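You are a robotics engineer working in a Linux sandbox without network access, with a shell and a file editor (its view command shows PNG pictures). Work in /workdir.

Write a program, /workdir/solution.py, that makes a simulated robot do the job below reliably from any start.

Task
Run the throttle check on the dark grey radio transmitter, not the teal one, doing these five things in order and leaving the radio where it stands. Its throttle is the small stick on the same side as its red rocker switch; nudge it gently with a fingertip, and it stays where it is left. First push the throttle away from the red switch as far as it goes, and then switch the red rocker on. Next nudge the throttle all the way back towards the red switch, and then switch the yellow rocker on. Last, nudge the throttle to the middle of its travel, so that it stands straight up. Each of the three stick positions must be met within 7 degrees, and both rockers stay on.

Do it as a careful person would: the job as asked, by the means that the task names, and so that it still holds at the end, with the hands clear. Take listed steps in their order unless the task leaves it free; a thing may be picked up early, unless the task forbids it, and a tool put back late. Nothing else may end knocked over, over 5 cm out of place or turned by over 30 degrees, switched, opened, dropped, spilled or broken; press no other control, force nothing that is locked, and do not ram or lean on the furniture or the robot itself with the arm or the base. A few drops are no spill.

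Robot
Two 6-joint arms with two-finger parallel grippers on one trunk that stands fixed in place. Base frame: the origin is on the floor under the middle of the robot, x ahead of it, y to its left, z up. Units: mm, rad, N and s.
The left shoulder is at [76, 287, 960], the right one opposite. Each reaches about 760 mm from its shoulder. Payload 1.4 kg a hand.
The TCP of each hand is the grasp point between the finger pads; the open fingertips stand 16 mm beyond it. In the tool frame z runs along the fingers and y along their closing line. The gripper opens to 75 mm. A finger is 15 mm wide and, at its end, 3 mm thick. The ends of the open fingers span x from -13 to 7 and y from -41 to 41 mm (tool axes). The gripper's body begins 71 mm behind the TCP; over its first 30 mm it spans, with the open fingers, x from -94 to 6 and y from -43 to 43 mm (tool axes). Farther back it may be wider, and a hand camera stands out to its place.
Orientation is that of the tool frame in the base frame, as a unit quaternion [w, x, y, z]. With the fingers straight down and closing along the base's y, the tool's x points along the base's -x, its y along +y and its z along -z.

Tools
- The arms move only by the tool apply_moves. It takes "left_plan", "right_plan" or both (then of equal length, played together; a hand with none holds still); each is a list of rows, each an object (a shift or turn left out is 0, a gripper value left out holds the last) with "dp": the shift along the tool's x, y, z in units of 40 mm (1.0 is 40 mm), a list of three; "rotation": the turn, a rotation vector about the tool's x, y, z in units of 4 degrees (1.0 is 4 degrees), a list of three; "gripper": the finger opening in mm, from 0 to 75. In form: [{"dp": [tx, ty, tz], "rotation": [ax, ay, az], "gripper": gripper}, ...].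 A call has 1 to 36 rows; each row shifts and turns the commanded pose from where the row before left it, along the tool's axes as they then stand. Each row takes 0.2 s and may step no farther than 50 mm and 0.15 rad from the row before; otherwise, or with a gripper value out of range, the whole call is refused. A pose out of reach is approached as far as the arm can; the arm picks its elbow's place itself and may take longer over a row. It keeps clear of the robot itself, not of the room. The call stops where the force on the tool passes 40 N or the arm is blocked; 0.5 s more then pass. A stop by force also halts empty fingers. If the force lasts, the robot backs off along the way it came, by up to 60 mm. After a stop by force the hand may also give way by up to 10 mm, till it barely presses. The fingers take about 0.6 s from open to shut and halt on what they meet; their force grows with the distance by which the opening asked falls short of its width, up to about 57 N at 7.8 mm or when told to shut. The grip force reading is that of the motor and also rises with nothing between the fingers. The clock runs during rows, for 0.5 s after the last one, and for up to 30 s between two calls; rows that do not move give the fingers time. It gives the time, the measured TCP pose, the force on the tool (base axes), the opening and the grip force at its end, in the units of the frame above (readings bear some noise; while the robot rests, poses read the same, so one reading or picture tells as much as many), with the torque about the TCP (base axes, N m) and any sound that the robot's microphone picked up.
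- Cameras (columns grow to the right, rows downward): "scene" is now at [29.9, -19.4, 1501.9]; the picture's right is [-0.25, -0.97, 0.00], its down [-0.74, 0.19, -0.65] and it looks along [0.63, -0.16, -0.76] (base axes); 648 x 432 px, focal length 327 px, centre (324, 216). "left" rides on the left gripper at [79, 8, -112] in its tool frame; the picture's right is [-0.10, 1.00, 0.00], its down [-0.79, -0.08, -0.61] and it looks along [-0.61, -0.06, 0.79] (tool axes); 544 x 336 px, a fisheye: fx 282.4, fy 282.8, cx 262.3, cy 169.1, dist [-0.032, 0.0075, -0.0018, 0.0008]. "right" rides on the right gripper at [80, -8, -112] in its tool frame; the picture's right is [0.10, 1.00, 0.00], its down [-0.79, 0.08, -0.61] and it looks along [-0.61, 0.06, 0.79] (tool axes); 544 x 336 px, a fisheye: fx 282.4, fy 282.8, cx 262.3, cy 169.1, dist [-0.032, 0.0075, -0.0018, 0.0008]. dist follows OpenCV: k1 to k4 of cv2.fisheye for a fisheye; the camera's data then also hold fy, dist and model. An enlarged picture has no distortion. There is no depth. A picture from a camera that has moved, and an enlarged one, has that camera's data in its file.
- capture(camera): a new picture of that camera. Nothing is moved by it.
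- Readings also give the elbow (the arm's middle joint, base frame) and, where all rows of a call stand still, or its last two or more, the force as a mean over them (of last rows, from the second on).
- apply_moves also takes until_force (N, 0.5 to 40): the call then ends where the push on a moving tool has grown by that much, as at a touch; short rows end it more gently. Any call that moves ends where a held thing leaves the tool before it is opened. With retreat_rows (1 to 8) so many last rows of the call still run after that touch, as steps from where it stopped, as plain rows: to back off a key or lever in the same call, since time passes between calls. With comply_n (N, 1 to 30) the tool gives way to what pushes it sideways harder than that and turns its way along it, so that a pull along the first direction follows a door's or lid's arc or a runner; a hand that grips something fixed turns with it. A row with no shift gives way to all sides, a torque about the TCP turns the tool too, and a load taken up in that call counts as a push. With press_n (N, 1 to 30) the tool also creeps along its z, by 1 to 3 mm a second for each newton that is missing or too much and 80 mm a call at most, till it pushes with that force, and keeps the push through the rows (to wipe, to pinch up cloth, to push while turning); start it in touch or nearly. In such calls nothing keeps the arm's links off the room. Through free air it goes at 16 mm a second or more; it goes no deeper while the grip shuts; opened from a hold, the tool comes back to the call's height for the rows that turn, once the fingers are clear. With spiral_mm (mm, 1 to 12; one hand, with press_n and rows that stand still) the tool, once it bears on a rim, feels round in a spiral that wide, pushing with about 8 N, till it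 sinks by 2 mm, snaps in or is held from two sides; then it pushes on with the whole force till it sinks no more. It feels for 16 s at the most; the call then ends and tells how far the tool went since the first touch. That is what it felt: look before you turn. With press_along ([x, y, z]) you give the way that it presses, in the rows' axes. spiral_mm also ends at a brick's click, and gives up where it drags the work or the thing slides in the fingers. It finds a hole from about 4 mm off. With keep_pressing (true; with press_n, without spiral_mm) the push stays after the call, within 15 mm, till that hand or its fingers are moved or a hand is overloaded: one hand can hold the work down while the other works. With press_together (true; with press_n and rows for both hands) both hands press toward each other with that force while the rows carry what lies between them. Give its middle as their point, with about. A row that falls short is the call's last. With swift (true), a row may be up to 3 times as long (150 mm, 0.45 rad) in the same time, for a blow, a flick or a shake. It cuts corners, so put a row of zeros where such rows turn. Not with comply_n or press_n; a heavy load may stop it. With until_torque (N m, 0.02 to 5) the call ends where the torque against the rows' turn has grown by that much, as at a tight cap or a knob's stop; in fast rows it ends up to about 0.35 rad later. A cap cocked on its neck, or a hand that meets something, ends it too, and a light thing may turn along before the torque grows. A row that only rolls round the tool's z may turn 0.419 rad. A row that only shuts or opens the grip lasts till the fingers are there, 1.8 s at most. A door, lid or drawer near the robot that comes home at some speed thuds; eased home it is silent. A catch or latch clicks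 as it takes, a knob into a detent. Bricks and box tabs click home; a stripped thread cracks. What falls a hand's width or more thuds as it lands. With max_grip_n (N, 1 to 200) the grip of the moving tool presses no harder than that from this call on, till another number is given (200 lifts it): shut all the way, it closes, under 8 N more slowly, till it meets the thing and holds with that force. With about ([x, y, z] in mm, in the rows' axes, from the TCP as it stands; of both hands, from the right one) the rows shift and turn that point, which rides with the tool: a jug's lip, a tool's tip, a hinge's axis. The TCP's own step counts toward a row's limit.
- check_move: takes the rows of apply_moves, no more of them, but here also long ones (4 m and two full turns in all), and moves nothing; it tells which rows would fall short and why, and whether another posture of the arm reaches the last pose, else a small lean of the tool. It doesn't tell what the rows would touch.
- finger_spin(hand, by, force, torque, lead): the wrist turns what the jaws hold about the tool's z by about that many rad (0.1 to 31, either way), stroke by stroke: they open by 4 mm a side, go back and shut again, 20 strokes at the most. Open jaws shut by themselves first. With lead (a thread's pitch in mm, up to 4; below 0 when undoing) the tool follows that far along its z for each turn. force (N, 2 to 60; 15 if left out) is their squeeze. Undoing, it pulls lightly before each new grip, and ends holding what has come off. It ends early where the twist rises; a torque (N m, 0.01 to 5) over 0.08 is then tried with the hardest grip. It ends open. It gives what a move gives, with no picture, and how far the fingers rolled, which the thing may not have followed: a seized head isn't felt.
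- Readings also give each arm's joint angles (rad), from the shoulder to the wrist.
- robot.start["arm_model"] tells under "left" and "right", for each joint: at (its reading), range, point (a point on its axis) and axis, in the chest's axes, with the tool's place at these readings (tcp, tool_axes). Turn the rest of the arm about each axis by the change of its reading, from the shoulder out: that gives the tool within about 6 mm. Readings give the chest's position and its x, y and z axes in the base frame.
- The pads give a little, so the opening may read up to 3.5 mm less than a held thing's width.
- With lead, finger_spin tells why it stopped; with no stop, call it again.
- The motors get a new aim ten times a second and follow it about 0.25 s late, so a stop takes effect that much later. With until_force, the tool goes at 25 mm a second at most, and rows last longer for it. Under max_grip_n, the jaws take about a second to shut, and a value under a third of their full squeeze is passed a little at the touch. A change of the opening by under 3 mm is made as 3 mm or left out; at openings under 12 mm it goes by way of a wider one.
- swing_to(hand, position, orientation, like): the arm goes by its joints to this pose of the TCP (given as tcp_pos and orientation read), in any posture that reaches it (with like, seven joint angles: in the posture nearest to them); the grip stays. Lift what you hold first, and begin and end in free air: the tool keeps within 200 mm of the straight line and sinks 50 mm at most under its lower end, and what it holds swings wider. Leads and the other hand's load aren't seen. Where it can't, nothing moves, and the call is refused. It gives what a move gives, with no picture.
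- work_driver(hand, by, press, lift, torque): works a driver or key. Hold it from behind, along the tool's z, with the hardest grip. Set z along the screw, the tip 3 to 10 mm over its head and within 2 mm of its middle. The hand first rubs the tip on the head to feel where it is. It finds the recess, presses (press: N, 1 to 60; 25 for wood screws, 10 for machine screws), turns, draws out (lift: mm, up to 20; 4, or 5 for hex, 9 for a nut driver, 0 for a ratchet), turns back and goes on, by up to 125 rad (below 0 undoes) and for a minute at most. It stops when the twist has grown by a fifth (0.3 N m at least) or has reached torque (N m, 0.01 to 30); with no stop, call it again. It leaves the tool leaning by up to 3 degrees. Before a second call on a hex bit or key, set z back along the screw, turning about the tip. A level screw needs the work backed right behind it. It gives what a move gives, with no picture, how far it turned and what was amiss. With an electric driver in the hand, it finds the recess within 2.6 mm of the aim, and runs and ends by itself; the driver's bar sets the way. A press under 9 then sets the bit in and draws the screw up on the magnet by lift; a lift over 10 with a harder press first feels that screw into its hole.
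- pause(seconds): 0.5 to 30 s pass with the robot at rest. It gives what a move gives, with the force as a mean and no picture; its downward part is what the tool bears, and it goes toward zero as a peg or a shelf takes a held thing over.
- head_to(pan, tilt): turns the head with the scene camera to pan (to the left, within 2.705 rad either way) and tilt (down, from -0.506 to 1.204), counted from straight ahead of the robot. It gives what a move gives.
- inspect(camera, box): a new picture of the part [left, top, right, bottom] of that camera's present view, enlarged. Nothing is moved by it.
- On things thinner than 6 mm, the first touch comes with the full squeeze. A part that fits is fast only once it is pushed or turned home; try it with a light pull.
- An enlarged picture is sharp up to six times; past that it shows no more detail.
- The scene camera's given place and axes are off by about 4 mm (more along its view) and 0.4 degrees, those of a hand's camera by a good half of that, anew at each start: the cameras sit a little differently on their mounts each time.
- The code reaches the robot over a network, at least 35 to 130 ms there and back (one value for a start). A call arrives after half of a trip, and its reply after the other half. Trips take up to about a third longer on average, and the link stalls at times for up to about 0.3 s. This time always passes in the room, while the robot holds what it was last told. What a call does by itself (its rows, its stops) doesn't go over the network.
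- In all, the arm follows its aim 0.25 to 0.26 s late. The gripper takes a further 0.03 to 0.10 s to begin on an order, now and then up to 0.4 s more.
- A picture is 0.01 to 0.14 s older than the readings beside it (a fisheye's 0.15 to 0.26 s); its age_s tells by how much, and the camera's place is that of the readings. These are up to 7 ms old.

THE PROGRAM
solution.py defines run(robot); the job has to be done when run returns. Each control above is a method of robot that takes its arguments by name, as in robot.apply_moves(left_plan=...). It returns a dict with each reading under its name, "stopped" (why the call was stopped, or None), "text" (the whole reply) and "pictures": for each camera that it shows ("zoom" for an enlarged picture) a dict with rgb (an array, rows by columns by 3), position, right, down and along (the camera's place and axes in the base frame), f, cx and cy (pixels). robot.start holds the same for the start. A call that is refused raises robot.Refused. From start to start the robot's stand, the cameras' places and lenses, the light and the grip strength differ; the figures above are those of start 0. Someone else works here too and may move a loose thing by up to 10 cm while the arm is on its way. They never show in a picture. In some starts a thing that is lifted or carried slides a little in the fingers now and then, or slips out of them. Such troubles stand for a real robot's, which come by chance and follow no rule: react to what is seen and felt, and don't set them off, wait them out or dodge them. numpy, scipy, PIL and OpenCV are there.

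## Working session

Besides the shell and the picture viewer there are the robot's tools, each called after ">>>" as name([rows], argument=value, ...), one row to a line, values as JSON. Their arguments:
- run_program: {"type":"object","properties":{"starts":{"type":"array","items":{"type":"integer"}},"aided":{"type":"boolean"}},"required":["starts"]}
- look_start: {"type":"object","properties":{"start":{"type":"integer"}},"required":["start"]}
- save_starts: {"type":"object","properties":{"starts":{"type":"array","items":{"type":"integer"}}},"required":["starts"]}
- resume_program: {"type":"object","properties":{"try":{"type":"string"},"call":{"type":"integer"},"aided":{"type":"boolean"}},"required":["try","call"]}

Start 0 reads:
clock: 0.0
left_tcp_pos: [250.3, 107.6, 1016.1]
left_orientation: [-0.001, -0.001, 1.0, -0.005]
left_force: [0.4, -0.6, 0.8]
left_moment: [-0.04, 0.03, 0.01]
left_finger_gap: 74.9
left_grip_force: 0.1
left_joint angles: [0.682, 0.122, 0.0, 1.553, 1.463, 1.56, 0.682]
left_elbow: [100.1, 267.1, 1221.9]
right_tcp_pos: [306.2, -134.5, 1015.9]
right_orientation: [0.003, -0.002, 1.0, -0.002]
right_force: [0.0, -0.6, 0.3]
right_moment: [0.03, -0.03, -0.03]
right_finger_gap: 74.9
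right_grip_force: 0.0
right_joint angles: [0.522, 0.246, 0.0, 1.405, 1.489, 1.578, 0.518]
right_elbow: [133.1, -257.9, 1215.8]
chest position: [-0.1, 0.0, 959.9]
chest axes: [[1.0, 0.0, 0.0], [0.0, 1.0, 0.0], [0.0, 0.0, 1.0]]
head pan, tilt: [-0.251, 0.864]
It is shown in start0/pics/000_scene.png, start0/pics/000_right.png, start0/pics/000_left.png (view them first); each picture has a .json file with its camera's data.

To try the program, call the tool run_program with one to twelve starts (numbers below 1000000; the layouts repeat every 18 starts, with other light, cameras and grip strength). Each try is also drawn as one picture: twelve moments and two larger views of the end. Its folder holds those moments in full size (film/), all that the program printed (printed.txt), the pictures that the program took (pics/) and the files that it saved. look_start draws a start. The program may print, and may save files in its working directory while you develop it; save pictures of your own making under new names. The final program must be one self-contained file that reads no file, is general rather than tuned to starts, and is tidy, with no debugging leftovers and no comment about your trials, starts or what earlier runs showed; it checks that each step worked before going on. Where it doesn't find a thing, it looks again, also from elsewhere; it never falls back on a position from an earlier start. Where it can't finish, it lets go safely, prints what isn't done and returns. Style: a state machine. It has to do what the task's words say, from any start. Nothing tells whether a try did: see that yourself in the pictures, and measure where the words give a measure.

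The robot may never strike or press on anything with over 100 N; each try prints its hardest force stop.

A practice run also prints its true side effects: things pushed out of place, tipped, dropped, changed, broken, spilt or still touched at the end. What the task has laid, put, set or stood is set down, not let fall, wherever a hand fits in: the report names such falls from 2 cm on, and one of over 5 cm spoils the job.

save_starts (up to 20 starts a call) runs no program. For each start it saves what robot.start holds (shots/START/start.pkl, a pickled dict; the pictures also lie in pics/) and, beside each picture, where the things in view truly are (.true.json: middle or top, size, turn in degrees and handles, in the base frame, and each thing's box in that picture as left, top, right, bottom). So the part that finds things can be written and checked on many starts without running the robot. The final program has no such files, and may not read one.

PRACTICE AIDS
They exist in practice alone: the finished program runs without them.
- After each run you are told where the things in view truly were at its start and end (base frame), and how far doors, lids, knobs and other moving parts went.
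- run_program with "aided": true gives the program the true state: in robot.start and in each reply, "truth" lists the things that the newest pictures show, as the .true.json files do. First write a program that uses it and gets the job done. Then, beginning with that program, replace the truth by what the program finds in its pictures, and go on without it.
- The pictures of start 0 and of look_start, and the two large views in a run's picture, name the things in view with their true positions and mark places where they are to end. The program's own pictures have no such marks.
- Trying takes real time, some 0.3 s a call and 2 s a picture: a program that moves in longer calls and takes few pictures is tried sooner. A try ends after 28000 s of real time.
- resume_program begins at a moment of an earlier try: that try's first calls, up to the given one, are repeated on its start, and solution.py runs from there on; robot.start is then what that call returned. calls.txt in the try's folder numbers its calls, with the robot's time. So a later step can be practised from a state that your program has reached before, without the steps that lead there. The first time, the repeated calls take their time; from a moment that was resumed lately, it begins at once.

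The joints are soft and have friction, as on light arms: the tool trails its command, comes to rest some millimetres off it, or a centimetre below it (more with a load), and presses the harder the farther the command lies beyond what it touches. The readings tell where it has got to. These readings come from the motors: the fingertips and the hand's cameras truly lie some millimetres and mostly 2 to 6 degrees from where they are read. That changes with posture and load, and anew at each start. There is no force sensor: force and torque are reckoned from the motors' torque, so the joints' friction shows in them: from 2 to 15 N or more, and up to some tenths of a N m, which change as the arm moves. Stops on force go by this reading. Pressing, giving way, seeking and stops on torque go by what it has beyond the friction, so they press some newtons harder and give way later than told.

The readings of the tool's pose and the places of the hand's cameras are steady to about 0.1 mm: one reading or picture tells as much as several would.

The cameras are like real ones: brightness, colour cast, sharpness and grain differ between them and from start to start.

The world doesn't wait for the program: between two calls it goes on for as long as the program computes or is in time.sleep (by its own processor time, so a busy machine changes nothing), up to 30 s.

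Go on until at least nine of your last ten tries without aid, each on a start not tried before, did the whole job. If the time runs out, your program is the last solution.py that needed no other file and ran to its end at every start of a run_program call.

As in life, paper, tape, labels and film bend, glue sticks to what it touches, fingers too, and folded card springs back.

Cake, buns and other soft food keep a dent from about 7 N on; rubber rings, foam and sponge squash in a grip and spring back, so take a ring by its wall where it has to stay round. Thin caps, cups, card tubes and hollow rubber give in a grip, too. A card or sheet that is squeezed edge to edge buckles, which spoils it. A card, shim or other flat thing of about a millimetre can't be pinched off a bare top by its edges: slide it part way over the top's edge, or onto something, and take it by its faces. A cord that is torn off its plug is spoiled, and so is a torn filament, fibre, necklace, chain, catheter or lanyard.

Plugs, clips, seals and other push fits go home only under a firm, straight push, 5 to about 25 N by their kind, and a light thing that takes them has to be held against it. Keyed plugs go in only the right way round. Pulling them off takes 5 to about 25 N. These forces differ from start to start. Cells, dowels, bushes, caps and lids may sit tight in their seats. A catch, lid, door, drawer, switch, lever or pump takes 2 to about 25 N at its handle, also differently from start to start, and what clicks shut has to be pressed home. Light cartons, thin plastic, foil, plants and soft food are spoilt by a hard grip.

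```bash
cd /workdir; ls -laR . | head -60; cat start0/pics/*.json; nproc; python3 -c "import cv2, scipy, numpy; print(cv2.__version__, scipy.__version__, numpy.__version__)"; pip list 2>/dev/null
```

```text
.:
total 16
drwxr-xr-x  4 agent agent 4096 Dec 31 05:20 .
drwxr-xr-x 22 root  root  4096 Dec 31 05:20 ..
drwxr-xr-x  2 agent agent 4096 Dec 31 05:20 pics
drwxr-xr-x  3 agent agent 4096 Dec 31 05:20 start0

./pics:
total 8
drwxr-xr-x 2 agent agent 4096 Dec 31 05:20 .
drwxr-xr-x 4 agent agent 4096 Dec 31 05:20 ..

./start0:
total 12
drwxr-xr-x 3 agent agent 4096 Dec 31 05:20 .
drwxr-xr-x 4 agent agent 4096 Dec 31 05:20 ..
drwxr-xr-x 2 agent agent 4096 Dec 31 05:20 pics

./start0/pics:
total 920
drwxr-xr-x 2 agent agent   4096 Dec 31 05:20 .
drwxr-xr-x 3 agent agent   4096 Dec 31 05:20 ..
-rw-r--r-- 1 agent agent    274 Jan  1  1970 000_left.json
-rw-r--r-- 1 agent agent 248823 Jan  1  1970 000_left.png
-rw-r--r-- 1 agent agent    274 Jan  1  1970 000_right.json
-rw-r--r-- 1 agent agent 268069 Jan  1  1970 000_right.png
-rw-r--r-- 1 agent agent    194 Jan  1  1970 000_scene.json
-rw-r--r-- 1 agent agent 400882 Jan  1  1970 000_scene.png
{"position": [170.8, 117.2, 1127.4], "right": [0.0953, 0.9954, -0.0097], "down": [0.7879, -0.0695, 0.6119], "along": [0.6084, -0.0661, -0.7909], "f": 282.4, "cx": 262.3, "cy": 169.1, "fy": 282.8, "dist": [-0.032, 0.0075, -0.0018, 0.0008], "model": "fisheye", "age_s": 0.211}{"position": [225.5, -143.0, 1126.4], "right": [-0.1013, 0.9948, -0.0042], "down": [0.7825, 0.0823, 0.6171], "along": [0.6143, 0.0592, -0.7869], "f": 282.4, "cx": 262.3, "cy": 169.1, "fy": 282.8, "dist": [-0.032, 0.0075, -0.0018, 0.0008], "model": "fisheye", "age_s": 0.241}{"position": [29.9, -19.4, 1501.9], "right": [-0.2479, -0.9688, 0.0], "down": [-0.7363, 0.1884,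 -0.6499], "along": [0.6296, -0.1611, -0.76], "f": 327.0, "cx": 324.0, "cy": 216.0, "age_s": 0.028}2
4.12.0 1.16.1 2.3.5
```

View /workdir/start0/pics/000_scene.png

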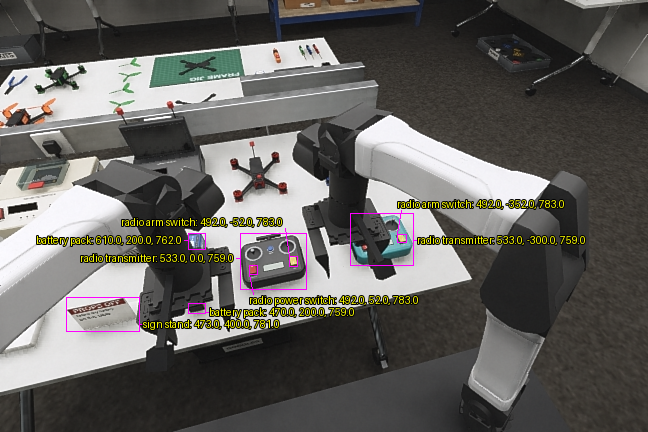

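View /workdir/start0/pics/000_right.png

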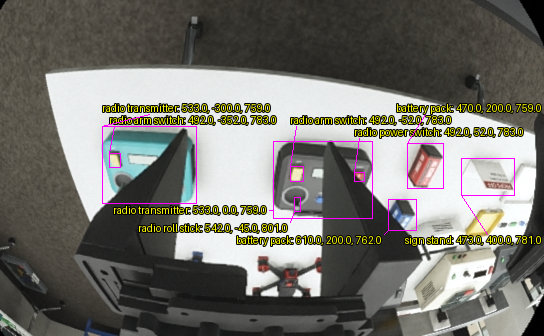

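View /workdir/start0/pics/000_left.png

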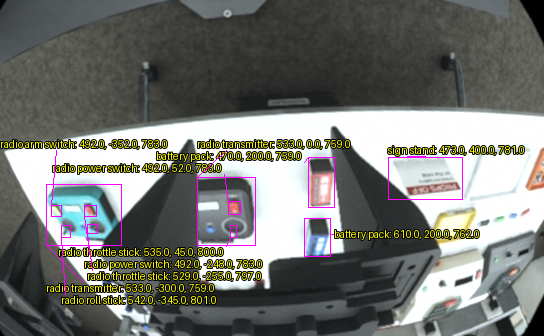

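>>> save_starts(starts=[0,1,2,3,4,5,6,7,8,9,10,11,12,13,14,15,16,17])

```text
shots/0: start.pkl, pics/000_scene.true.json, pics/000_right.true.json, pics/000_left.true.json
shots/1: start.pkl, pics/000_scene.true.json, pics/000_right.true.json, pics/000_left.true.json
shots/2: start.pkl, pics/000_scene.true.json, pics/000_right.true.json, pics/000_left.true.json
shots/3: start.pkl, pics/000_scene.true.json, pics/000_right.true.json, pics/000_left.true.json
shots/4: start.pkl, pics/000_scene.true.json, pics/000_right.true.json, pics/000_left.true.json
shots/5: start.pkl, pics/000_scene.true.json, pics/000_right.true.json, pics/000_left.true.json
shots/6: start.pkl, pics/000_scene.true.json, pics/000_right.true.json, pics/000_left.true.json
shots/7: start.pkl, pics/000_scene.true.json, pics/000_right.true.json, pics/000_left.true.json
shots/8: start.pkl, pics/000_scene.true.json, pics/000_right.true.json, pics/000_left.true.json
shots/9: start.pkl, pics/000_scene.true.json, pics/000_right.true.json, pics/000_left.true.json
shots/10: start.pkl, pics/000_scene.true.json, pics/000_right.true.json, pics/000_left.true.json
shots/11: start.pkl, pics/000_scene.true.json, pics/000_right.true.json, pics/000_left.true.json
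shots/12: start.pkl, pics/000_scene.true.json, pics/000_right.true.json, pics/000_left.true.json
shots/13: start.pkl, pics/000_scene.true.json, pics/000_right.true.json, pics/000_left.true.json
shots/14: start.pkl, pics/000_scene.true.json, pics/000_right.true.json, pics/000_left.true.json
shots/15: start.pkl, pics/000_scene.true.json, pics/000_right.true.json, pics/000_left.true.json
shots/16: start.pkl, pics/000_scene.true.json, pics/000_right.true.json, pics/000_left.true.json
shots/17: start.pkl, pics/000_scene.true.json, pics/000_right.true.json, pics/000_left.true.json
```

>>> look_start(start=1)

```text
clock: 0.0
left_tcp_pos: [255.6, 94.9, 1015.7]
left_orientation: [-0.002, -0.001, 1.0, -0.003]
left_force: [0.0, 0.7, -0.6]
left_moment: [0.0, -0.01, 0.02]
left_finger_gap: 74.9
left_grip_force: 0.0
left_joint angles: [0.705, 0.175, 0.0, 1.494, 1.473, 1.564, 0.705]
left_elbow: [110.1, 257.1, 1220.0]
right_tcp_pos: [305.0, -137.0, 1016.0]
right_orientation: [0.004, -0.002, 1.0, 0.0]
right_force: [-0.3, 0.2, 0.2]
right_moment: [0.02, -0.03, 0.04]
right_finger_gap: 74.9
right_grip_force: 0.0
right_joint angles: [0.515, 0.232, 0.0, 1.419, 1.482, 1.574, 0.511]
right_elbow: [131.1, -259.9, 1217.1]
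chest position: [0.0, 0.0, 960.0]
chest axes: [[1.0, 0.0004, 0.0], [-0.0004, 1.0, 0.0], [0.0, 0.0, 1.0]]
head pan, tilt: [-0.585, 0.855]
pictures: runs/002_start1/pics/000_scene.png, runs/002_start1/pics/000_right.png, runs/002_start1/pics/000_left.png
```

```bash
cd /workdir; cat shots/0/pics/000_scene.true.json; echo; cat shots/0/pics/000_left.true.json; echo; python3 -c "
import pickle
d=pickle.load(open('shots/0/start.pkl','rb'))
for k,v in d.items():
    if k=='pictures':
        for c,p in v.items(): print(c,{a:(b if a!='rgb' else b.shape) for a,b in p.items()})
    else: print(k,repr(v))
"
```

```text
{"time_s": 0.0, "things": [{"name": "radio throttle stick", "centre": [535.0, 45.0, 800.0], "handles": [[534.0, 45.0, 803.0]], "moves": "turns", "axis": [0.0, 1.0, 0.0], "pivot": [542.0, 45.0, 770.0], "now": -13.0, "shut_open": [-26.0, 26.0]}, {"name": "radio power switch", "centre": [492.0, 52.0, 783.0], "handles": [[483.0, 52.0, 786.0]], "moves": "turns", "axis": [0.0, -1.0, 0.0], "pivot": [492.0, 52.0, 782.0], "now": -7.0, "shut_open": [-7.0, 7.0], "box": [249, 265, 257, 274]}, {"name": "radio arm switch", "centre": [492.0, -52.0, 783.0], "handles": [[483.0, -52.0, 786.0]], "moves": "turns", "axis": [0.0, -1.0, 0.0], "pivot": [492.0, -52.0, 782.0], "now": -7.0, "shut_open": [-7.0, 7.0], "box": [289, 256, 297, 266]}, {"name": "radio power switch", "centre": [492.0, -248.0, 783.0], "handles": [[483.0, -248.0, 786.0]], "moves": "turns", "axis": [0.0, -1.0, 0.0], "pivot": [492.0, -248.0, 782.0], "now": -7.0, "shut_open": [-7.0, 7.0]}, {"name": "radio roll stick", "centre": [542.0, -45.0, 801.0], "handles": [[542.0, -45.0, 804.0]], "moves": "turns", "axis": [1.0, 0.0, 0.0], "pivot": [542.0, -45.0, 770.0], "now": 0.0, "shut_open": [-26.0, 26.0]}, {"name": "radio throttle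 stick", "centre": [529.0, -255.0, 797.0], "handles": [[527.0, -255.0, 801.0]], "moves": "turns", "axis": [0.0, 1.0, 0.0], "pivot": [542.0, -255.0, 770.0], "now": -26.0, "shut_open": [-26.0, 26.0]}, {"name": "battery pack", "centre": [470.0, 200.0, 759.0], "size": [74.0, 35.0, 38.0], "yaw": 0.0, "tilt": 0, "foot_top_z": [740.0, 778.0], "box": [188, 303, 205, 313]}, {"name": "radio transmitter", "centre": [533.0, 0.0, 759.0], "size": [160.0, 151.0, 38.0], "yaw": -90.0, "tilt": 0, "foot_top_z": [740.0, 778.0], "box": [240, 233, 306, 289]}, {"name": "radio arm switch", "centre": [492.0, -352.0, 783.0], "handles": [[483.0, -352.0, 786.0]], "moves": "turns", "axis": [0.0, -1.0, 0.0], "pivot": [492.0, -352.0, 782.0], "now": -7.0, "shut_open": [-7.0, 7.0], "box": [397, 234, 406, 242]}, {"name": "radio transmitter", "centre": [533.0, -300.0, 759.0], "size": [160.0, 151.0, 38.0], "yaw": -90.0, "tilt": 0, "foot_top_z": [740.0, 778.0], "box": [350, 213, 413, 265]}, {"name": "radio roll stick", "centre": [542.0, -345.0, 801.0], "handles": [[542.0, -345.0, 804.0]], "moves": "turns", "axis": [1.0, 0.0, 0.0], "pivot": [542.0, -345.0, 770.0], "now": 0.0, "shut_open": [-26.0, 26.0]}, {"name": "sign stand", "centre": [473.0, 400.0, 781.0], "size": [120.0, 50.0, 82.0], "yaw": -90.0, "tilt": 0, "foot_top_z": [740.0, 822.0], "box": [66, 297, 139, 331]}, {"name": "battery pack", "centre": [610.0, 200.0, 762.0], "size": [74.0, 35.0, 44.0], "yaw": -6.0, "tilt": 0, "foot_top_z": [740.0, 784.0], "box": [188, 233, 205, 249]}]}
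{"time_s": 0.0, "things": [{"name": "radio throttle stick", "centre": [535.0, 45.0, 800.0], "handles": [[534.0, 45.0, 803.0]], "moves": "turns", "axis": [0.0, 1.0, 0.0], "pivot": [542.0, 45.0, 770.0], "now": -13.0, "shut_open": [-26.0, 26.0], "box": [230, 225, 236, 237]}, {"name": "radio power switch", "centre": [492.0, 52.0, 783.0], "handles": [[483.0, 52.0, 786.0]], "moves": "turns", "axis": [0.0, -1.0, 0.0], "pivot": [492.0, 52.0, 782.0], "now": -7.0, "shut_open": [-7.0, 7.0], "box": [228, 201, 240, 214]}, {"name": "radio arm switch", "centre": [492.0, -52.0, 783.0], "handles": [[483.0, -52.0, 786.0]], "moves": "turns", "axis": [0.0, -1.0, 0.0], "pivot": [492.0, -52.0, 782.0], "now": -7.0, "shut_open": [-7.0, 7.0]}, {"name": "radio power switch", "centre": [492.0, -248.0, 783.0], "handles": [[483.0, -248.0, 786.0]], "moves": "turns", "axis": [0.0, -1.0, 0.0], "pivot": [492.0, -248.0, 782.0], "now": -7.0, "shut_open": [-7.0, 7.0], "box": [84, 205, 96, 216]}, {"name": "radio roll stick", "centre": [542.0, -45.0, 801.0], "handles": [[542.0, -45.0, 804.0]], "moves": "turns", "axis": [1.0, 0.0, 0.0], "pivot": [542.0, -45.0, 770.0], "now": 0.0, "shut_open": [-26.0, 26.0]}, {"name": "radio throttle stick", "centre": [529.0, -255.0, 797.0], "handles": [[527.0, -255.0, 801.0]], "moves": "turns", "axis": [0.0, 1.0, 0.0], "pivot": [542.0, -255.0, 770.0], "now": -26.0, "shut_open": [-26.0, 26.0], "box": [87, 224, 97, 233]}, {"name": "battery pack", "centre": [470.0, 200.0, 759.0], "size": [74.0, 35.0, 38.0], "yaw": 0.0, "tilt": 0, "foot_top_z": [740.0, 778.0], "box": [308, 157, 334, 207]}, {"name": "radio transmitter", "centre": [533.0, 0.0, 759.0], "size": [160.0, 151.0, 38.0], "yaw": -90.0, "tilt": 0, "foot_top_z": [740.0, 778.0], "box": [197, 177, 255, 245]}, {"name": "radio arm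 switch", "centre": [492.0, -352.0, 783.0], "handles": [[483.0, -352.0, 786.0]], "moves": "turns", "axis": [0.0, -1.0, 0.0], "pivot": [492.0, -352.0, 782.0], "now": -7.0, "shut_open": [-7.0, 7.0], "box": [51, 205, 61, 216]}, {"name": "radio transmitter", "centre": [533.0, -300.0, 759.0], "size": [160.0, 151.0, 38.0], "yaw": -90.0, "tilt": 0, "foot_top_z": [740.0, 778.0], "box": [46, 184, 121, 245]}, {"name": "radio roll stick", "centre": [542.0, -345.0, 801.0], "handles": [[542.0, -345.0, 804.0]], "moves": "turns", "axis": [1.0, 0.0, 0.0], "pivot": [542.0, -345.0, 770.0], "now": 0.0, "shut_open": [-26.0, 26.0], "box": [61, 225, 70, 237]}, {"name": "sign stand", "centre": [473.0, 400.0, 781.0], "size": [120.0, 50.0, 82.0], "yaw": -90.0, "tilt": 0, "foot_top_z": [740.0, 822.0], "box": [388, 157, 462, 199]}, {"name": "battery pack", "centre": [610.0, 200.0, 762.0], "size": [74.0, 35.0, 44.0], "yaw": -6.0, "tilt": 0, "foot_top_z": [740.0, 784.0], "box": [304, 218, 330, 256]}]}
stopped None
text 'clock: 0.0\nleft_tcp_pos: [250.3, 107.6, 1016.1]\nleft_orientation: [-0.001, -0.001, 1.0, -0.005]\nleft_force: [0.4, -0.6, 0.8]\nleft_moment: [-0.04, 0.03, 0.01]\nleft_finger_gap: 74.9\nleft_grip_force: 0.1\nleft_joint angles: [0.682, 0.122, 0.0, 1.553, 1.463, 1.56, 0.682]\nleft_elbow: [100.1, 267.1, 1221.9]\nright_tcp_pos: [306.2, -134.5, 1015.9]\nright_orientation: [0.003, -0.002, 1.0, -0.002]\nright_force: [0.0, -0.6, 0.3]\nright_moment: [0.03, -0.03, -0.03]\nright_finger_gap: 74.9\nright_grip_force: 0.0\nright_joint angles: [0.522, 0.246, 0.0, 1.405, 1.489, 1.578, 0.518]\nright_elbow: [133.1, -257.9, 1215.8]\nchest position: [-0.1, 0.0, 959.9]\nchest axes: [[1.0, 0.0, 0.0], [0.0, 1.0, 0.0], [0.0, 0.0, 1.0]]\nhead pan, tilt: [-0.251, 0.864]'
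clock 0.0
left_tcp_pos [250.3, 107.6, 1016.1]
left_orientation [-0.001, -0.001, 1.0, -0.005]
left_force [0.4, -0.6, 0.8]
left_moment [-0.04, 0.03, 0.01]
left_finger_gap 74.9
left_grip_force 0.1
left_joint angles [0.682, 0.122, 0.0, 1.553, 1.463, 1.56, 0.682]
left_elbow [100.1, 267.1, 1221.9]
right_tcp_pos [306.2, -134.5, 1015.9]
right_orientation [0.003, -0.002, 1.0, -0.002]
right_force [0.0, -0.6, 0.3]
right_moment [0.03, -0.03, -0.03]
right_finger_gap 74.9
right_grip_force 0.0
right_joint angles [0.522, 0.246, 0.0, 1.405, 1.489, 1.578, 0.518]
right_elbow [133.1, -257.9, 1215.8]
chest position [-0.1, 0.0, 959.9]
chest axes [[1.0, 0.0, 0.0], [0.0, 1.0, 0.0], [0.0, 0.0, 1.0]]
head pan, tilt [-0.251, 0.864]
scene {'position': array([  29.9,  -19.4, 1501.9]), 'right': array([-0.2479, -0.9688,  0.    ]), 'down': array([-0.7363,  0.1884, -0.6499]), 'along': array([ 0.6296, -0.1611, -0.76  ]), 'f': 327.0, 'cx': 324.0, 'cy': 216.0, 'age_s': 0.028, 'rgb': (432, 648, 3)}
right {'position': array([ 225.5, -143. , 1126.4]), 'right': array([-0.1013,  0.9948, -0.0042]), 'down': array([0.7825, 0.0823, 0.6171]), 'along': array([ 0.6143,  0.0592, -0.7869]), 'f': 282.4, 'cx': 262.3, 'cy': 169.1, 'fy': 282.8, 'dist': array([-0.032 ,  0.0075, -0.0018,  0.0008]), 'model': 'fisheye', 'age_s': 0.241, 'rgb': (336, 544, 3)}
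left {'position': array([ 170.8,  117.2, 1127.4]), 'right': array([ 0.0953,  0.9954, -0.0097]), 'down': array([ 0.7879, -0.0695,  0.6119]), 'along': array([ 0.6084, -0.0661, -0.7909]), 'f': 282.4, 'cx': 262.3, 'cy': 169.1, 'fy': 282.8, 'dist': array([-0.032 ,  0.0075, -0.0018,  0.0008]), 'model': 'fisheye', 'age_s': 0.211, 'rgb': (336, 544, 3)}
arm_model {'left': {'at': [0.68173, 0.12182, 0.0, 1.55299, 1.46171, 1.5612, 0.68312], 'range': [[-2.58309, 3.01942], [-1.53589, 2.05949], [0.0, 0.0], [0.03491, 3.05433], [-1.53589, 1.53589], [0.03491, 3.10669], [-2.05949, 2.05949]], 'point': [[60.0, 300.0, -40.9], [75.5, 287.4, 0.0], [75.5, 287.4, 0.0], [100.4, 267.2, 262.0], [294.5, 109.7, 296.3], [325.4, 84.6, 222.5], [294.7, 109.1, 187.0]], 'axis': [[0.0, 0.0, -1.0], [0.6302, 0.7765, 0.0], [0.0, 0.0, 0.0], [0.6302, 0.7765, 0.0], [0.6302, 0.7765, 0.0], [0.7765, -0.6302, 0.0051], [0.0021, 0.0108, 0.9999]], 'slides': [False, False, False, False, False, False, False], 'tcp': [250.4, 107.6, 56.1], 'tool_axes': [[-1.0, -0.0013, 0.0021], [-0.0013, 0.9999, -0.0107], [-0.0021, -0.0108, -0.9999]]}, 'right': {'at': [0.52185, 0.24644, 0.0, 1.40412, 1.48824, 1.57743, 0.51889], 'range': [[-2.58309, 3.01942], [-1.53589, 2.05949], [0.0, 0.0], [0.03491, 3.05433], [-1.53589, 1.53589], [0.03491, 3.10669], [-2.05949, 2.05949]], 'point': [[60.0, -300.0, -40.9], [77.3, -290.0, 0.0], [77.3, -290.0, 0.0], [133.1, -257.9, 256.0], [349.0, -133.8, 296.3], [383.4, -114.0, 222.4], [349.4, -133.9, 187.0]], 'axis': [[0.0, 0.0, 1.0], [-0.4985, 0.8669, 0.0], [0.0, 0.0, 0.0], [-0.4985, 0.8669, 0.0], [-0.4985, 0.8669, 0.0], [-0.8669, -0.4985, -0.0028], [0.0058, -0.0043, -1.0]], 'slides': [False, False, False, False, False, False, False], 'tcp': [306.2, -134.5, 55.8], 'tool_axes': [[-1.0, -0.0029, -0.0058], [-0.0029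, 1.0, -0.0043], [0.0058, -0.0043, -1.0]]}}
```

```bash
cd /workdir; mkdir -p my; python3 -c "
import pickle,numpy as np,cv2
for g in range(3):
    ims=[pickle.load(open(f'shots/{i}/start.pkl','rb'))['pictures']['scene']['rgb'] for i in range(g*6,g*6+6)]
    m=np.vstack([np.hstack(ims[0:3]),np.hstack(ims[3:6])])
    cv2.imwrite(f'my/scenes{g}.png',m[:,:,::-1])
"
```

```text
(no output)
```

View /workdir/my/scenes0.png

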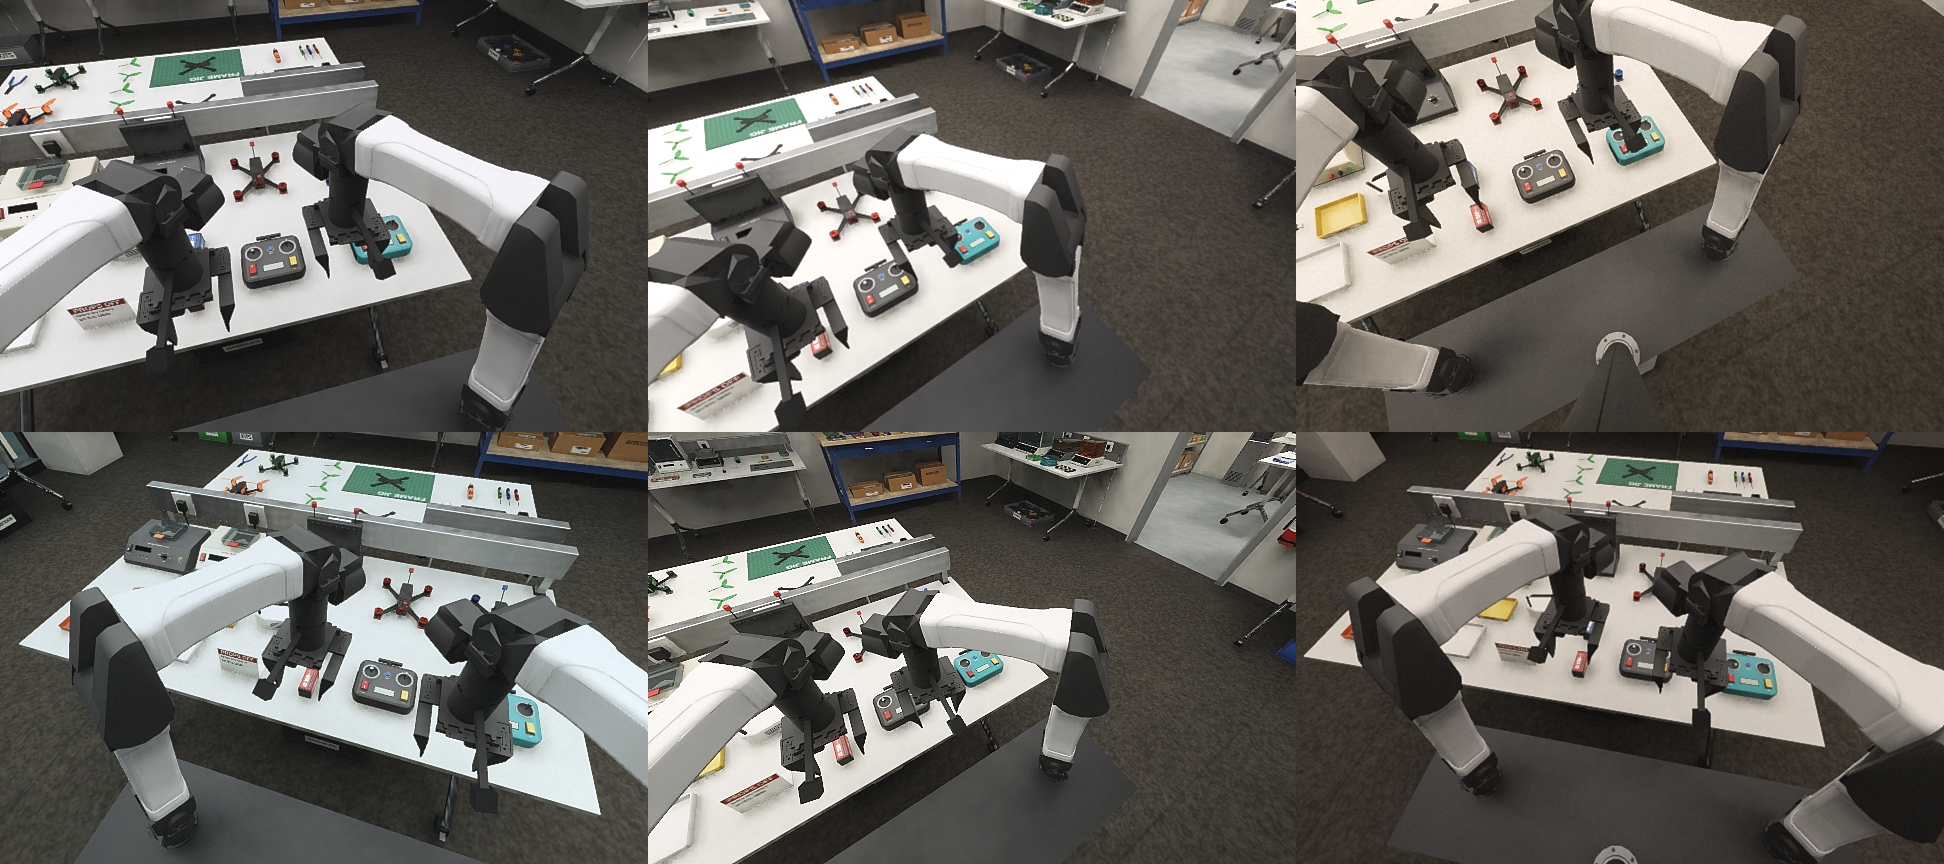

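```bash
cd /workdir; python3 -c "
import json,pickle
for i in range(18):
    T={}
    for c in ['scene','left','right']:
        for t in json.load(open(f'shots/{i}/pics/000_{c}.true.json'))['things']:
            T[(t['name'],tuple(t['centre']))]=t
    d=pickle.load(open(f'shots/{i}/start.pkl','rb'))
    print('==',i,d['head pan, tilt'],d['left_tcp_pos'],d['right_tcp_pos'],d['pictures']['scene']['f'],d['pictures']['left']['f'],d['pictures']['left']['rgb'].shape, d['chest position'])
    for k,t in sorted(T.items()):
        if 'transm' in k[0]: print('  ',k,t['size'],t['yaw'])
        elif 'throttle' in k[0]: print('  ',k,t['pivot'],t['axis'],t['now'])
        elif 'power' in k[0]: print('  ',k,t['now'])
    print('   others',[k for k in T if 'radio' not in k[0]])
"
```

```text
== 0 [-0.251, 0.864] [250.3, 107.6, 1016.1] [306.2, -134.5, 1015.9] 327.0 282.4 (336, 544, 3) [-0.1, 0.0, 959.9]
   ('radio power switch', (492.0, -248.0, 783.0)) -7.0
   ('radio power switch', (492.0, 52.0, 783.0)) -7.0
   ('radio throttle stick', (529.0, -255.0, 797.0)) [542.0, -255.0, 770.0] [0.0, 1.0, 0.0] -26.0
   ('radio throttle stick', (535.0, 45.0, 800.0)) [542.0, 45.0, 770.0] [0.0, 1.0, 0.0] -13.0
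   ('radio transmitter', (533.0, -300.0, 759.0)) [160.0, 151.0, 38.0] -90.0
   ('radio transmitter', (533.0, 0.0, 759.0)) [160.0, 151.0, 38.0] -90.0
   others [('battery pack', (470.0, 200.0, 759.0)), ('sign stand', (473.0, 400.0, 781.0)), ('battery pack', (610.0, 200.0, 762.0))]
== 1 [-0.585, 0.855] [255.6, 94.9, 1015.7] [305.0, -137.0, 1016.0] 278.0 282.4 (336, 544, 3) [0.0, 0.0, 960.0]
   ('radio power switch', (442.0, -298.0, 783.0)) -7.0
   ('radio power switch', (442.0, 2.0, 783.0)) -7.0
   ('radio throttle stick', (479.0, -305.0, 797.0)) [492.0, -305.0, 770.0] [0.0, 1.0, 0.0] -26.0
   ('radio throttle stick', (485.0, -5.0, 800.0)) [492.0, -5.0, 770.0] [0.0, 1.0, 0.0] -13.0
   ('radio transmitter', (483.0, -350.0, 759.0)) [160.0, 151.0, 38.0] -90.0
   ('radio transmitter', (483.0, -50.0, 759.0)) [160.0, 151.0, 38.0] -90.0
   others [('battery pack', (420.0, 150.0, 759.0)), ('sign stand', (423.0, 350.0, 781.0)), ('battery pack', (560.0, 150.0, 762.0))]
== 2 [-0.44, 1.201] [296.5, 151.6, 1016.1] [302.3, -142.5, 1015.9] 278.3 282.4 (336, 544, 3) [0.0, -0.0, 959.9]
   ('radio power switch', (442.0, -248.0, 783.0)) -7.0
   ('radio power switch', (442.0, 52.0, 783.0)) -7.0
   ('radio throttle stick', (479.0, -255.0, 797.0)) [492.0, -255.0, 770.0] [0.0, 1.0, 0.0] -26.0
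   ('radio transmitter', (483.0, -300.0, 759.0)) [160.0, 151.0, 38.0] -90.0
   ('radio transmitter', (483.0, 0.0, 759.0)) [160.0, 151.0, 38.0] -90.0
   others [('battery pack', (420.0, 200.0, 759.0)), ('battery pack', (560.0, 200.0, 762.0)), ('sign stand', (423.0, 400.0, 781.0))]
== 3 [0.295, 0.885] [299.8, 146.3, 1016.1] [252.2, -107.0, 1015.1] 319.2 282.4 (336, 544, 3) [0.0, 0.1, 960.1]
   ('radio power switch', (492.0, -248.0, 783.0)) -7.0
   ('radio power switch', (492.0, 52.0, 783.0)) -7.0
   ('radio throttle stick', (529.0, -255.0, 797.0)) [542.0, -255.0, 770.0] [0.0, 1.0, 0.0] -26.0
   ('radio throttle stick', (535.0, 45.0, 800.0)) [542.0, 45.0, 770.0] [0.0, 1.0, 0.0] -13.0
   ('radio transmitter', (533.0, -300.0, 759.0)) [160.0, 151.0, 38.0] -90.0
   ('radio transmitter', (533.0, 0.0, 759.0)) [160.0, 151.0, 38.0] -90.0
   others [('battery pack', (470.0, 200.0, 759.0)), ('sign stand', (473.0, 400.0, 781.0)), ('battery pack', (610.0, 200.0, 762.0))]
== 4 [-0.552, 0.862] [261.3, 83.2, 1016.0] [252.2, -102.8, 1015.6] 246.7 282.4 (336, 544, 3) [-0.0, 0.1, 960.1]
   ('radio power switch', (442.0, -298.0, 783.0)) -7.0
   ('radio power switch', (442.0, 2.0, 783.0)) -7.0
   ('radio throttle stick', (479.0, -305.0, 797.0)) [492.0, -305.0, 770.0] [0.0, 1.0, 0.0] -26.0
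   ('radio throttle stick', (485.0, -5.0, 800.0)) [492.0, -5.0, 770.0] [0.0, 1.0, 0.0] -13.0
   ('radio transmitter', (483.0, -350.0, 759.0)) [160.0, 151.0, 38.0] -90.0
   ('radio transmitter', (483.0, -50.0, 759.0)) [160.0, 151.0, 38.0] -90.0
   others [('battery pack', (420.0, 150.0, 759.0)), ('sign stand', (423.0, 350.0, 781.0)), ('battery pack', (560.0, 150.0, 762.0))]
== 5 [0.183, 0.986] [297.9, 151.6, 1016.2] [260.0, -79.1, 1015.7] 272.3 282.4 (336, 544, 3) [-0.0, -0.0, 960.0]
   ('radio power switch', (442.0, -248.0, 783.0)) -7.0
   ('radio power switch', (442.0, 52.0, 783.0)) -7.0
   ('radio throttle stick', (479.0, -255.0, 797.0)) [492.0, -255.0, 770.0] [0.0, 1.0, 0.0] -26.0
   ('radio throttle stick', (485.0, 45.0, 800.0)) [492.0, 45.0, 770.0] [0.0, 1.0, 0.0] -13.0
   ('radio transmitter', (483.0, -300.0, 759.0)) [160.0, 151.0, 38.0] -90.0
   ('radio transmitter', (483.0, 0.0, 759.0)) [160.0, 151.0, 38.0] -90.0
   others [('battery pack', (420.0, 200.0, 759.0)), ('battery pack', (560.0, 200.0, 762.0)), ('sign stand', (423.0, 400.0, 781.0))]
== 6 [0.246, 0.995] [302.5, 141.0, 1015.5] [264.8, -69.9, 1015.4] 292.8 282.4 (336, 544, 3) [-0.1, -0.1, 960.2]
   ('radio power switch', (492.0, -248.0, 783.0)) -7.0
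   ('radio power switch', (492.0, 52.0, 783.0)) -7.0
   ('radio throttle stick', (529.0, -255.0, 797.0)) [542.0, -255.0, 770.0] [0.0, 1.0, 0.0] -26.0
   ('radio throttle stick', (535.0, 45.0, 800.0)) [542.0, 45.0, 770.0] [0.0, 1.0, 0.0] -13.0
   ('radio transmitter', (533.0, -300.0, 759.0)) [160.0, 151.0, 38.0] -90.0
   ('radio transmitter', (533.0, 0.0, 759.0)) [160.0, 151.0, 38.0] -90.0
   others [('battery pack', (470.0, 200.0, 759.0)), ('sign stand', (473.0, 400.0, 781.0)), ('battery pack', (610.0, 200.0, 762.0))]
== 7 [-0.478, 0.946] [302.5, 136.5, 1016.4] [303.2, -146.6, 1019.0] 244.3 282.4 (336, 544, 3) [0.0, 0.0, 959.9]
   ('radio power switch', (442.0, -298.0, 783.0)) -7.0
   ('radio power switch', (442.0, 2.0, 783.0)) -7.0
   ('radio throttle stick', (479.0, -305.0, 797.0)) [492.0, -305.0, 770.0] [0.0, 1.0, 0.0] -26.0
   ('radio transmitter', (483.0, -350.0, 759.0)) [160.0, 151.0, 38.0] -90.0
   ('radio transmitter', (483.0, -50.0, 759.0)) [160.0, 151.0, 38.0] -90.0
   others [('battery pack', (420.0, 150.0, 759.0)), ('sign stand', (423.0, 350.0, 781.0)), ('battery pack', (560.0, 150.0, 762.0)), ('video goggles', (627.0, 309.0, 789.0))]
== 8 [-0.365, 0.871] [285.1, 175.7, 1015.2] [256.1, -95.4, 1015.9] 319.0 282.4 (336, 544, 3) [0.0, -0.1, 959.9]
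   ('radio power switch', (442.0, -248.0, 783.0)) -7.0
   ('radio power switch', (442.0, 52.0, 783.0)) -7.0
   ('radio throttle stick', (479.0, -255.0, 797.0)) [492.0, -255.0, 770.0] [0.0, 1.0, 0.0] -26.0
   ('radio transmitter', (483.0, -300.0, 759.0)) [160.0, 151.0, 38.0] -90.0
   ('radio transmitter', (483.0, 0.0, 759.0)) [160.0, 151.0, 38.0] -90.0
   others [('battery pack', (420.0, 200.0, 759.0)), ('sign stand', (423.0, 400.0, 781.0)), ('battery pack', (560.0, 200.0, 762.0))]
== 9 [-0.188, 0.815] [303.0, 142.5, 1015.8] [264.4, -72.7, 1015.9] 294.2 282.4 (336, 544, 3) [0.2, -0.0, 960.0]
   ('radio power switch', (492.0, -248.0, 783.0)) -7.0
   ('radio power switch', (492.0, 52.0, 783.0)) -7.0
   ('radio throttle stick', (529.0, -255.0, 797.0)) [542.0, -255.0, 770.0] [0.0, 1.0, 0.0] -26.0
   ('radio throttle stick', (535.0, 45.0, 800.0)) [542.0, 45.0, 770.0] [0.0, 1.0, 0.0] -13.0
   ('radio transmitter', (533.0, -300.0, 759.0)) [160.0, 151.0, 38.0] -90.0
   ('radio transmitter', (533.0, 0.0, 759.0)) [160.0, 151.0, 38.0] -90.0
   others [('battery pack', (470.0, 200.0, 759.0)), ('sign stand', (473.0, 400.0, 781.0)), ('battery pack', (610.0, 200.0, 762.0))]
== 10 [0.265, 0.955] [302.7, 139.4, 1016.0] [287.0, -172.1, 1015.9] 301.7 282.4 (336, 544, 3) [0.0, -0.0, 959.9]
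   ('radio power switch', (442.0, -298.0, 783.0)) -7.0
   ('radio power switch', (442.0, 2.0, 783.0)) -7.0
   ('radio throttle stick', (479.0, -305.0, 797.0)) [492.0, -305.0, 770.0] [0.0, 1.0, 0.0] -26.0
   ('radio transmitter', (483.0, -350.0, 759.0)) [160.0, 151.0, 38.0] -90.0
   ('radio transmitter', (483.0, -50.0, 759.0)) [160.0, 151.0, 38.0] -90.0
   others [('battery pack', (420.0, 150.0, 759.0)), ('sign stand', (423.0, 350.0, 781.0)), ('battery pack', (560.0, 150.0, 762.0)), ('video goggles', (627.0, 309.0, 789.0))]
== 11 [0.086, 0.794] [287.0, 168.1, 1015.9] [304.9, -132.5, 1015.6] 297.7 282.4 (336, 544, 3) [0.1, 0.1, 960.1]
   ('radio power switch', (442.0, -248.0, 783.0)) -7.0
   ('radio power switch', (442.0, 52.0, 783.0)) -7.0
   ('radio throttle stick', (479.0, -255.0, 797.0)) [492.0, -255.0, 770.0] [0.0, 1.0, 0.0] -26.0
   ('radio throttle stick', (485.0, 45.0, 800.0)) [492.0, 45.0, 770.0] [0.0, 1.0, 0.0] -13.0
   ('radio transmitter', (483.0, -300.0, 759.0)) [160.0, 151.0, 38.0] -90.0
   ('radio transmitter', (483.0, 0.0, 759.0)) [160.0, 151.0, 38.0] -90.0
   others [('battery pack', (420.0, 200.0, 759.0)), ('sign stand', (423.0, 400.0, 781.0)), ('battery pack', (560.0, 200.0, 762.0))]
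== 12 [-0.003, 0.803] [251.4, 103.1, 1015.8] [305.3, -135.1, 1015.7] 267.6 282.4 (336, 544, 3) [-0.1, 0.1, 960.0]
   ('radio power switch', (492.0, -248.0, 783.0)) -7.0
   ('radio power switch', (492.0, 52.0, 783.0)) -7.0
   ('radio throttle stick', (529.0, -255.0, 797.0)) [542.0, -255.0, 770.0] [0.0, 1.0, 0.0] -26.0
   ('radio transmitter', (533.0, -300.0, 759.0)) [160.0, 151.0, 38.0] -90.0
   ('radio transmitter', (533.0, 0.0, 759.0)) [160.0, 151.0, 38.0] -90.0
   others [('battery pack', (470.0, 200.0, 759.0)), ('sign stand', (473.0, 400.0, 781.0)), ('battery pack', (610.0, 200.0, 762.0))]
== 13 [0.136, 1.052] [258.2, 85.6, 1016.0] [292.9, -157.8, 1016.0] 312.7 282.4 (336, 544, 3) [0.1, 0.0, 960.0]
   ('radio power switch', (442.0, -298.0, 783.0)) -7.0
   ('radio power switch', (442.0, 2.0, 783.0)) -7.0
   ('radio throttle stick', (479.0, -305.0, 797.0)) [492.0, -305.0, 770.0] [0.0, 1.0, 0.0] -26.0
   ('radio throttle stick', (485.0, -5.0, 800.0)) [492.0, -5.0, 770.0] [0.0, 1.0, 0.0] -13.0
   ('radio transmitter', (483.0, -350.0, 759.0)) [160.0, 151.0, 38.0] -90.0
   ('radio transmitter', (483.0, -50.0, 759.0)) [160.0, 151.0, 38.0] -90.0
   others [('battery pack', (420.0, 150.0, 759.0)), ('sign stand', (423.0, 350.0, 781.0)), ('battery pack', (560.0, 150.0, 762.0))]
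== 14 [-0.068, 0.915] [286.8, 168.7, 1015.9] [304.3, -134.8, 1015.9] 282.2 282.4 (336, 544, 3) [0.1, -0.0, 960.0]
   ('radio power switch', (442.0, -248.0, 783.0)) -7.0
   ('radio power switch', (442.0, 52.0, 783.0)) -7.0
   ('radio throttle stick', (479.0, -255.0, 797.0)) [492.0, -255.0, 770.0] [0.0, 1.0, 0.0] -26.0
   ('radio transmitter', (483.0, -300.0, 759.0)) [160.0, 151.0, 38.0] -90.0
   ('radio transmitter', (483.0, 0.0, 759.0)) [160.0, 151.0, 38.0] -90.0
   others [('battery pack', (420.0, 200.0, 759.0)), ('sign stand', (423.0, 400.0, 781.0)), ('battery pack', (560.0, 200.0, 762.0))]
== 15 [0.312, 1.127] [260.2, 79.6, 1016.4] [287.1, -169.4, 1016.0] 288.9 282.4 (336, 544, 3) [-0.1, 0.1, 960.1]
   ('radio power switch', (442.0, -298.0, 783.0)) -7.0
   ('radio power switch', (442.0, 2.0, 783.0)) -7.0
   ('radio throttle stick', (479.0, -305.0, 797.0)) [492.0, -305.0, 770.0] [0.0, 1.0, 0.0] -26.0
   ('radio throttle stick', (485.0, -5.0, 800.0)) [492.0, -5.0, 770.0] [0.0, 1.0, 0.0] -13.0
   ('radio transmitter', (483.0, -350.0, 759.0)) [160.0, 151.0, 38.0] -90.0
   ('radio transmitter', (483.0, -50.0, 759.0)) [160.0, 151.0, 38.0] -90.0
   others [('battery pack', (420.0, 150.0, 759.0)), ('battery pack', (560.0, 150.0, 762.0)), ('sign stand', (423.0, 350.0, 781.0))]
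== 16 [0.335, 1.033] [288.9, 163.4, 1015.7] [258.9, -86.9, 1016.3] 312.1 282.4 (336, 544, 3) [0.0, -0.1, 959.9]
   ('radio power switch', (442.0, -248.0, 783.0)) -7.0
   ('radio power switch', (442.0, 52.0, 783.0)) -7.0
   ('radio throttle stick', (479.0, -255.0, 797.0)) [492.0, -255.0, 770.0] [0.0, 1.0, 0.0] -26.0
   ('radio throttle stick', (485.0, 45.0, 800.0)) [492.0, 45.0, 770.0] [0.0, 1.0, 0.0] -13.0
   ('radio transmitter', (483.0, -300.0, 759.0)) [160.0, 151.0, 38.0] -90.0
   ('radio transmitter', (483.0, 0.0, 759.0)) [160.0, 151.0, 38.0] -90.0
   others [('battery pack', (420.0, 200.0, 759.0)), ('sign stand', (423.0, 400.0, 781.0)), ('battery pack', (560.0, 200.0, 762.0))]
== 17 [-0.175, 1.115] [249.4, 106.0, 1015.3] [303.7, -140.6, 1016.0] 284.8 282.4 (336, 544, 3) [-0.1, 0.1, 959.8]
   ('radio power switch', (442.0, -248.0, 783.0)) -7.0
   ('radio power switch', (442.0, 52.0, 783.0)) -7.0
   ('radio throttle stick', (479.0, -255.0, 797.0)) [492.0, -255.0, 770.0] [0.0, 1.0, 0.0] -26.0
   ('radio throttle stick', (485.0, 45.0, 800.0)) [492.0, 45.0, 770.0] [0.0, 1.0, 0.0] -13.0
   ('radio transmitter', (483.0, -300.0, 759.0)) [160.0, 151.0, 38.0] -90.0
   ('radio transmitter', (483.0, 0.0, 759.0)) [160.0, 151.0, 38.0] -90.0
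   others [('battery pack', (420.0, 200.0, 759.0)), ('battery pack', (560.0, 200.0, 762.0)), ('sign stand', (423.0, 400.0, 781.0))]
```

```bash
cd /workdir; cat > my/lib0.py <<'EOF'
import pickle, numpy as np
from scipy.spatial.transform import Rotation as Rot
LOG=[]
def q2R(q): return Rot.from_quat([q[1],q[2],q[3],q[0]]).as_matrix()
DOWN=np.diag([-1.,1,-1])
def Rz(d): return Rot.from_euler('z',d,degrees=True).as_matrix()
def Ry(d): return Rot.from_euler('y',d,degrees=True).as_matrix()
def Rx(d): return Rot.from_euler('x',d,degrees=True).as_matrix()
class Arm:
    def __init__(s,robot,h):
        s.r=robot;s.h=h;s.p=np.array(robot.start[h+'_tcp_pos']);s.R=q2R(robot.start[h+'_orientation']);s.last=robot.start
    def go(s,p,R=None,g=None,step=40,hold=0,tag='',**kw):
        p=np.array(p,float);R=s.R if R is None else R
        rv=Rot.from_matrix(s.R.T@R).as_rotvec()
        n=int(max(1,np.ceil(np.linalg.norm(p-s.p)/step),np.ceil(np.linalg.norm(rv)/0.13)))
        rows=[];Rc=s.R
        for i in range(n):
            row={'dp':list(Rc.T@(p-s.p)/n/40),'rotation':list(np.degrees(rv)/n/4)}
            if g is not None: row['gripper']=g
            rows.append(row);Rc=Rc@Rot.from_rotvec(rv/n).as_matrix()
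        rows+=[{'dp':[0,0,0]}]*hold
        o=s.r.apply_moves(**{s.h+'_plan':rows},**kw)
        s.p=p;s.R=R;s.last=o
        m=np.array(o[s.h+'_tcp_pos']);e=np.degrees(Rot.from_matrix(q2R(o[s.h+'_orientation'])@R.T).as_rotvec())
        print(tag,s.h,'cmd',p.round(1),'err',(m-p).round(1),e.round(1),'F',o[s.h+'_force'],o['stopped'],list(o['pictures']),o['clock'])
        LOG.append((tag,dict(o,cmd_p=p,cmd_R=R)))
        return o
def keep(tag,o):
    LOG.append((tag,o));return o
def dump():
    pickle.dump(LOG,open('log.pkl','wb'))
EOF
cat my/lib0.py - > solution.py <<'EOF'
def run(robot):
    try:
        L=Arm(robot,'left');R=Arm(robot,'right')
        R.go([260,-300,1016]); o=L.go([260,300,1016])
        print(o['text'])
        o=keep('head',robot.head_to(pan=0,tilt=0.98)); print(o['text'],list(o['pictures']))
        o=keep('scene',robot.capture(camera='scene')); print(o['text'],list(o))
        c=o['pictures']['scene'];d=np.array([533,0,778])-c['position']
        u=c['cx']+c['f']*d@c['right']/(d@c['along']);v=c['cy']+c['f']*d@c['down']/(d@c['along'])
        o=keep('zoom',robot.inspect(camera='scene',box=[int(u-54),int(v-36),int(u+54),int(v+36)]))
        print(o['text'],{k:(v if k!='rgb' else v.shape) for k,v in o['pictures']['zoom'].items()})
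        L.go([520,45,900],DOWN)
        keep('l1',robot.capture(camera='left'))
        L.go([540,60,850],Rz(-90)@DOWN)
        keep('l2',robot.capture(camera='left'))
        o=keep('l2z',robot.inspect(camera='left',box=[130,60,410,300]))
        print(o['text'],{k:(v if k!='rgb' else v.shape) for k,v in o['pictures']['zoom'].items()})
        L.go([540,60,850],g=0,hold=3)
        keep('l3',robot.capture(camera='left'))
        keep('l3z',robot.inspect(camera='left',box=[200,100,330,190]))
        keep('zoom',robot.inspect(camera='scene',box=[int(u-84),int(v-66),int(u+54),int(v+26)]))
        for i in range(3): L.go(L.p)
        for i in range(5): L.go(L.p+[1,0,0])
        for i in range(8): L.go(L.p+[-1,0,0])
        L.go([400,250,950])
        R.go([540,30,850],Rz(90)@DOWN,g=0)
        keep('r1',robot.capture(camera='right'))
        keep('r1z',robot.inspect(camera='right',box=[100,0,430,250]))
        keep('scene',robot.capture(camera='scene'))
        R.go([400,-250,950])
    finally: dump()
EOF
```

```text
(no output)
```

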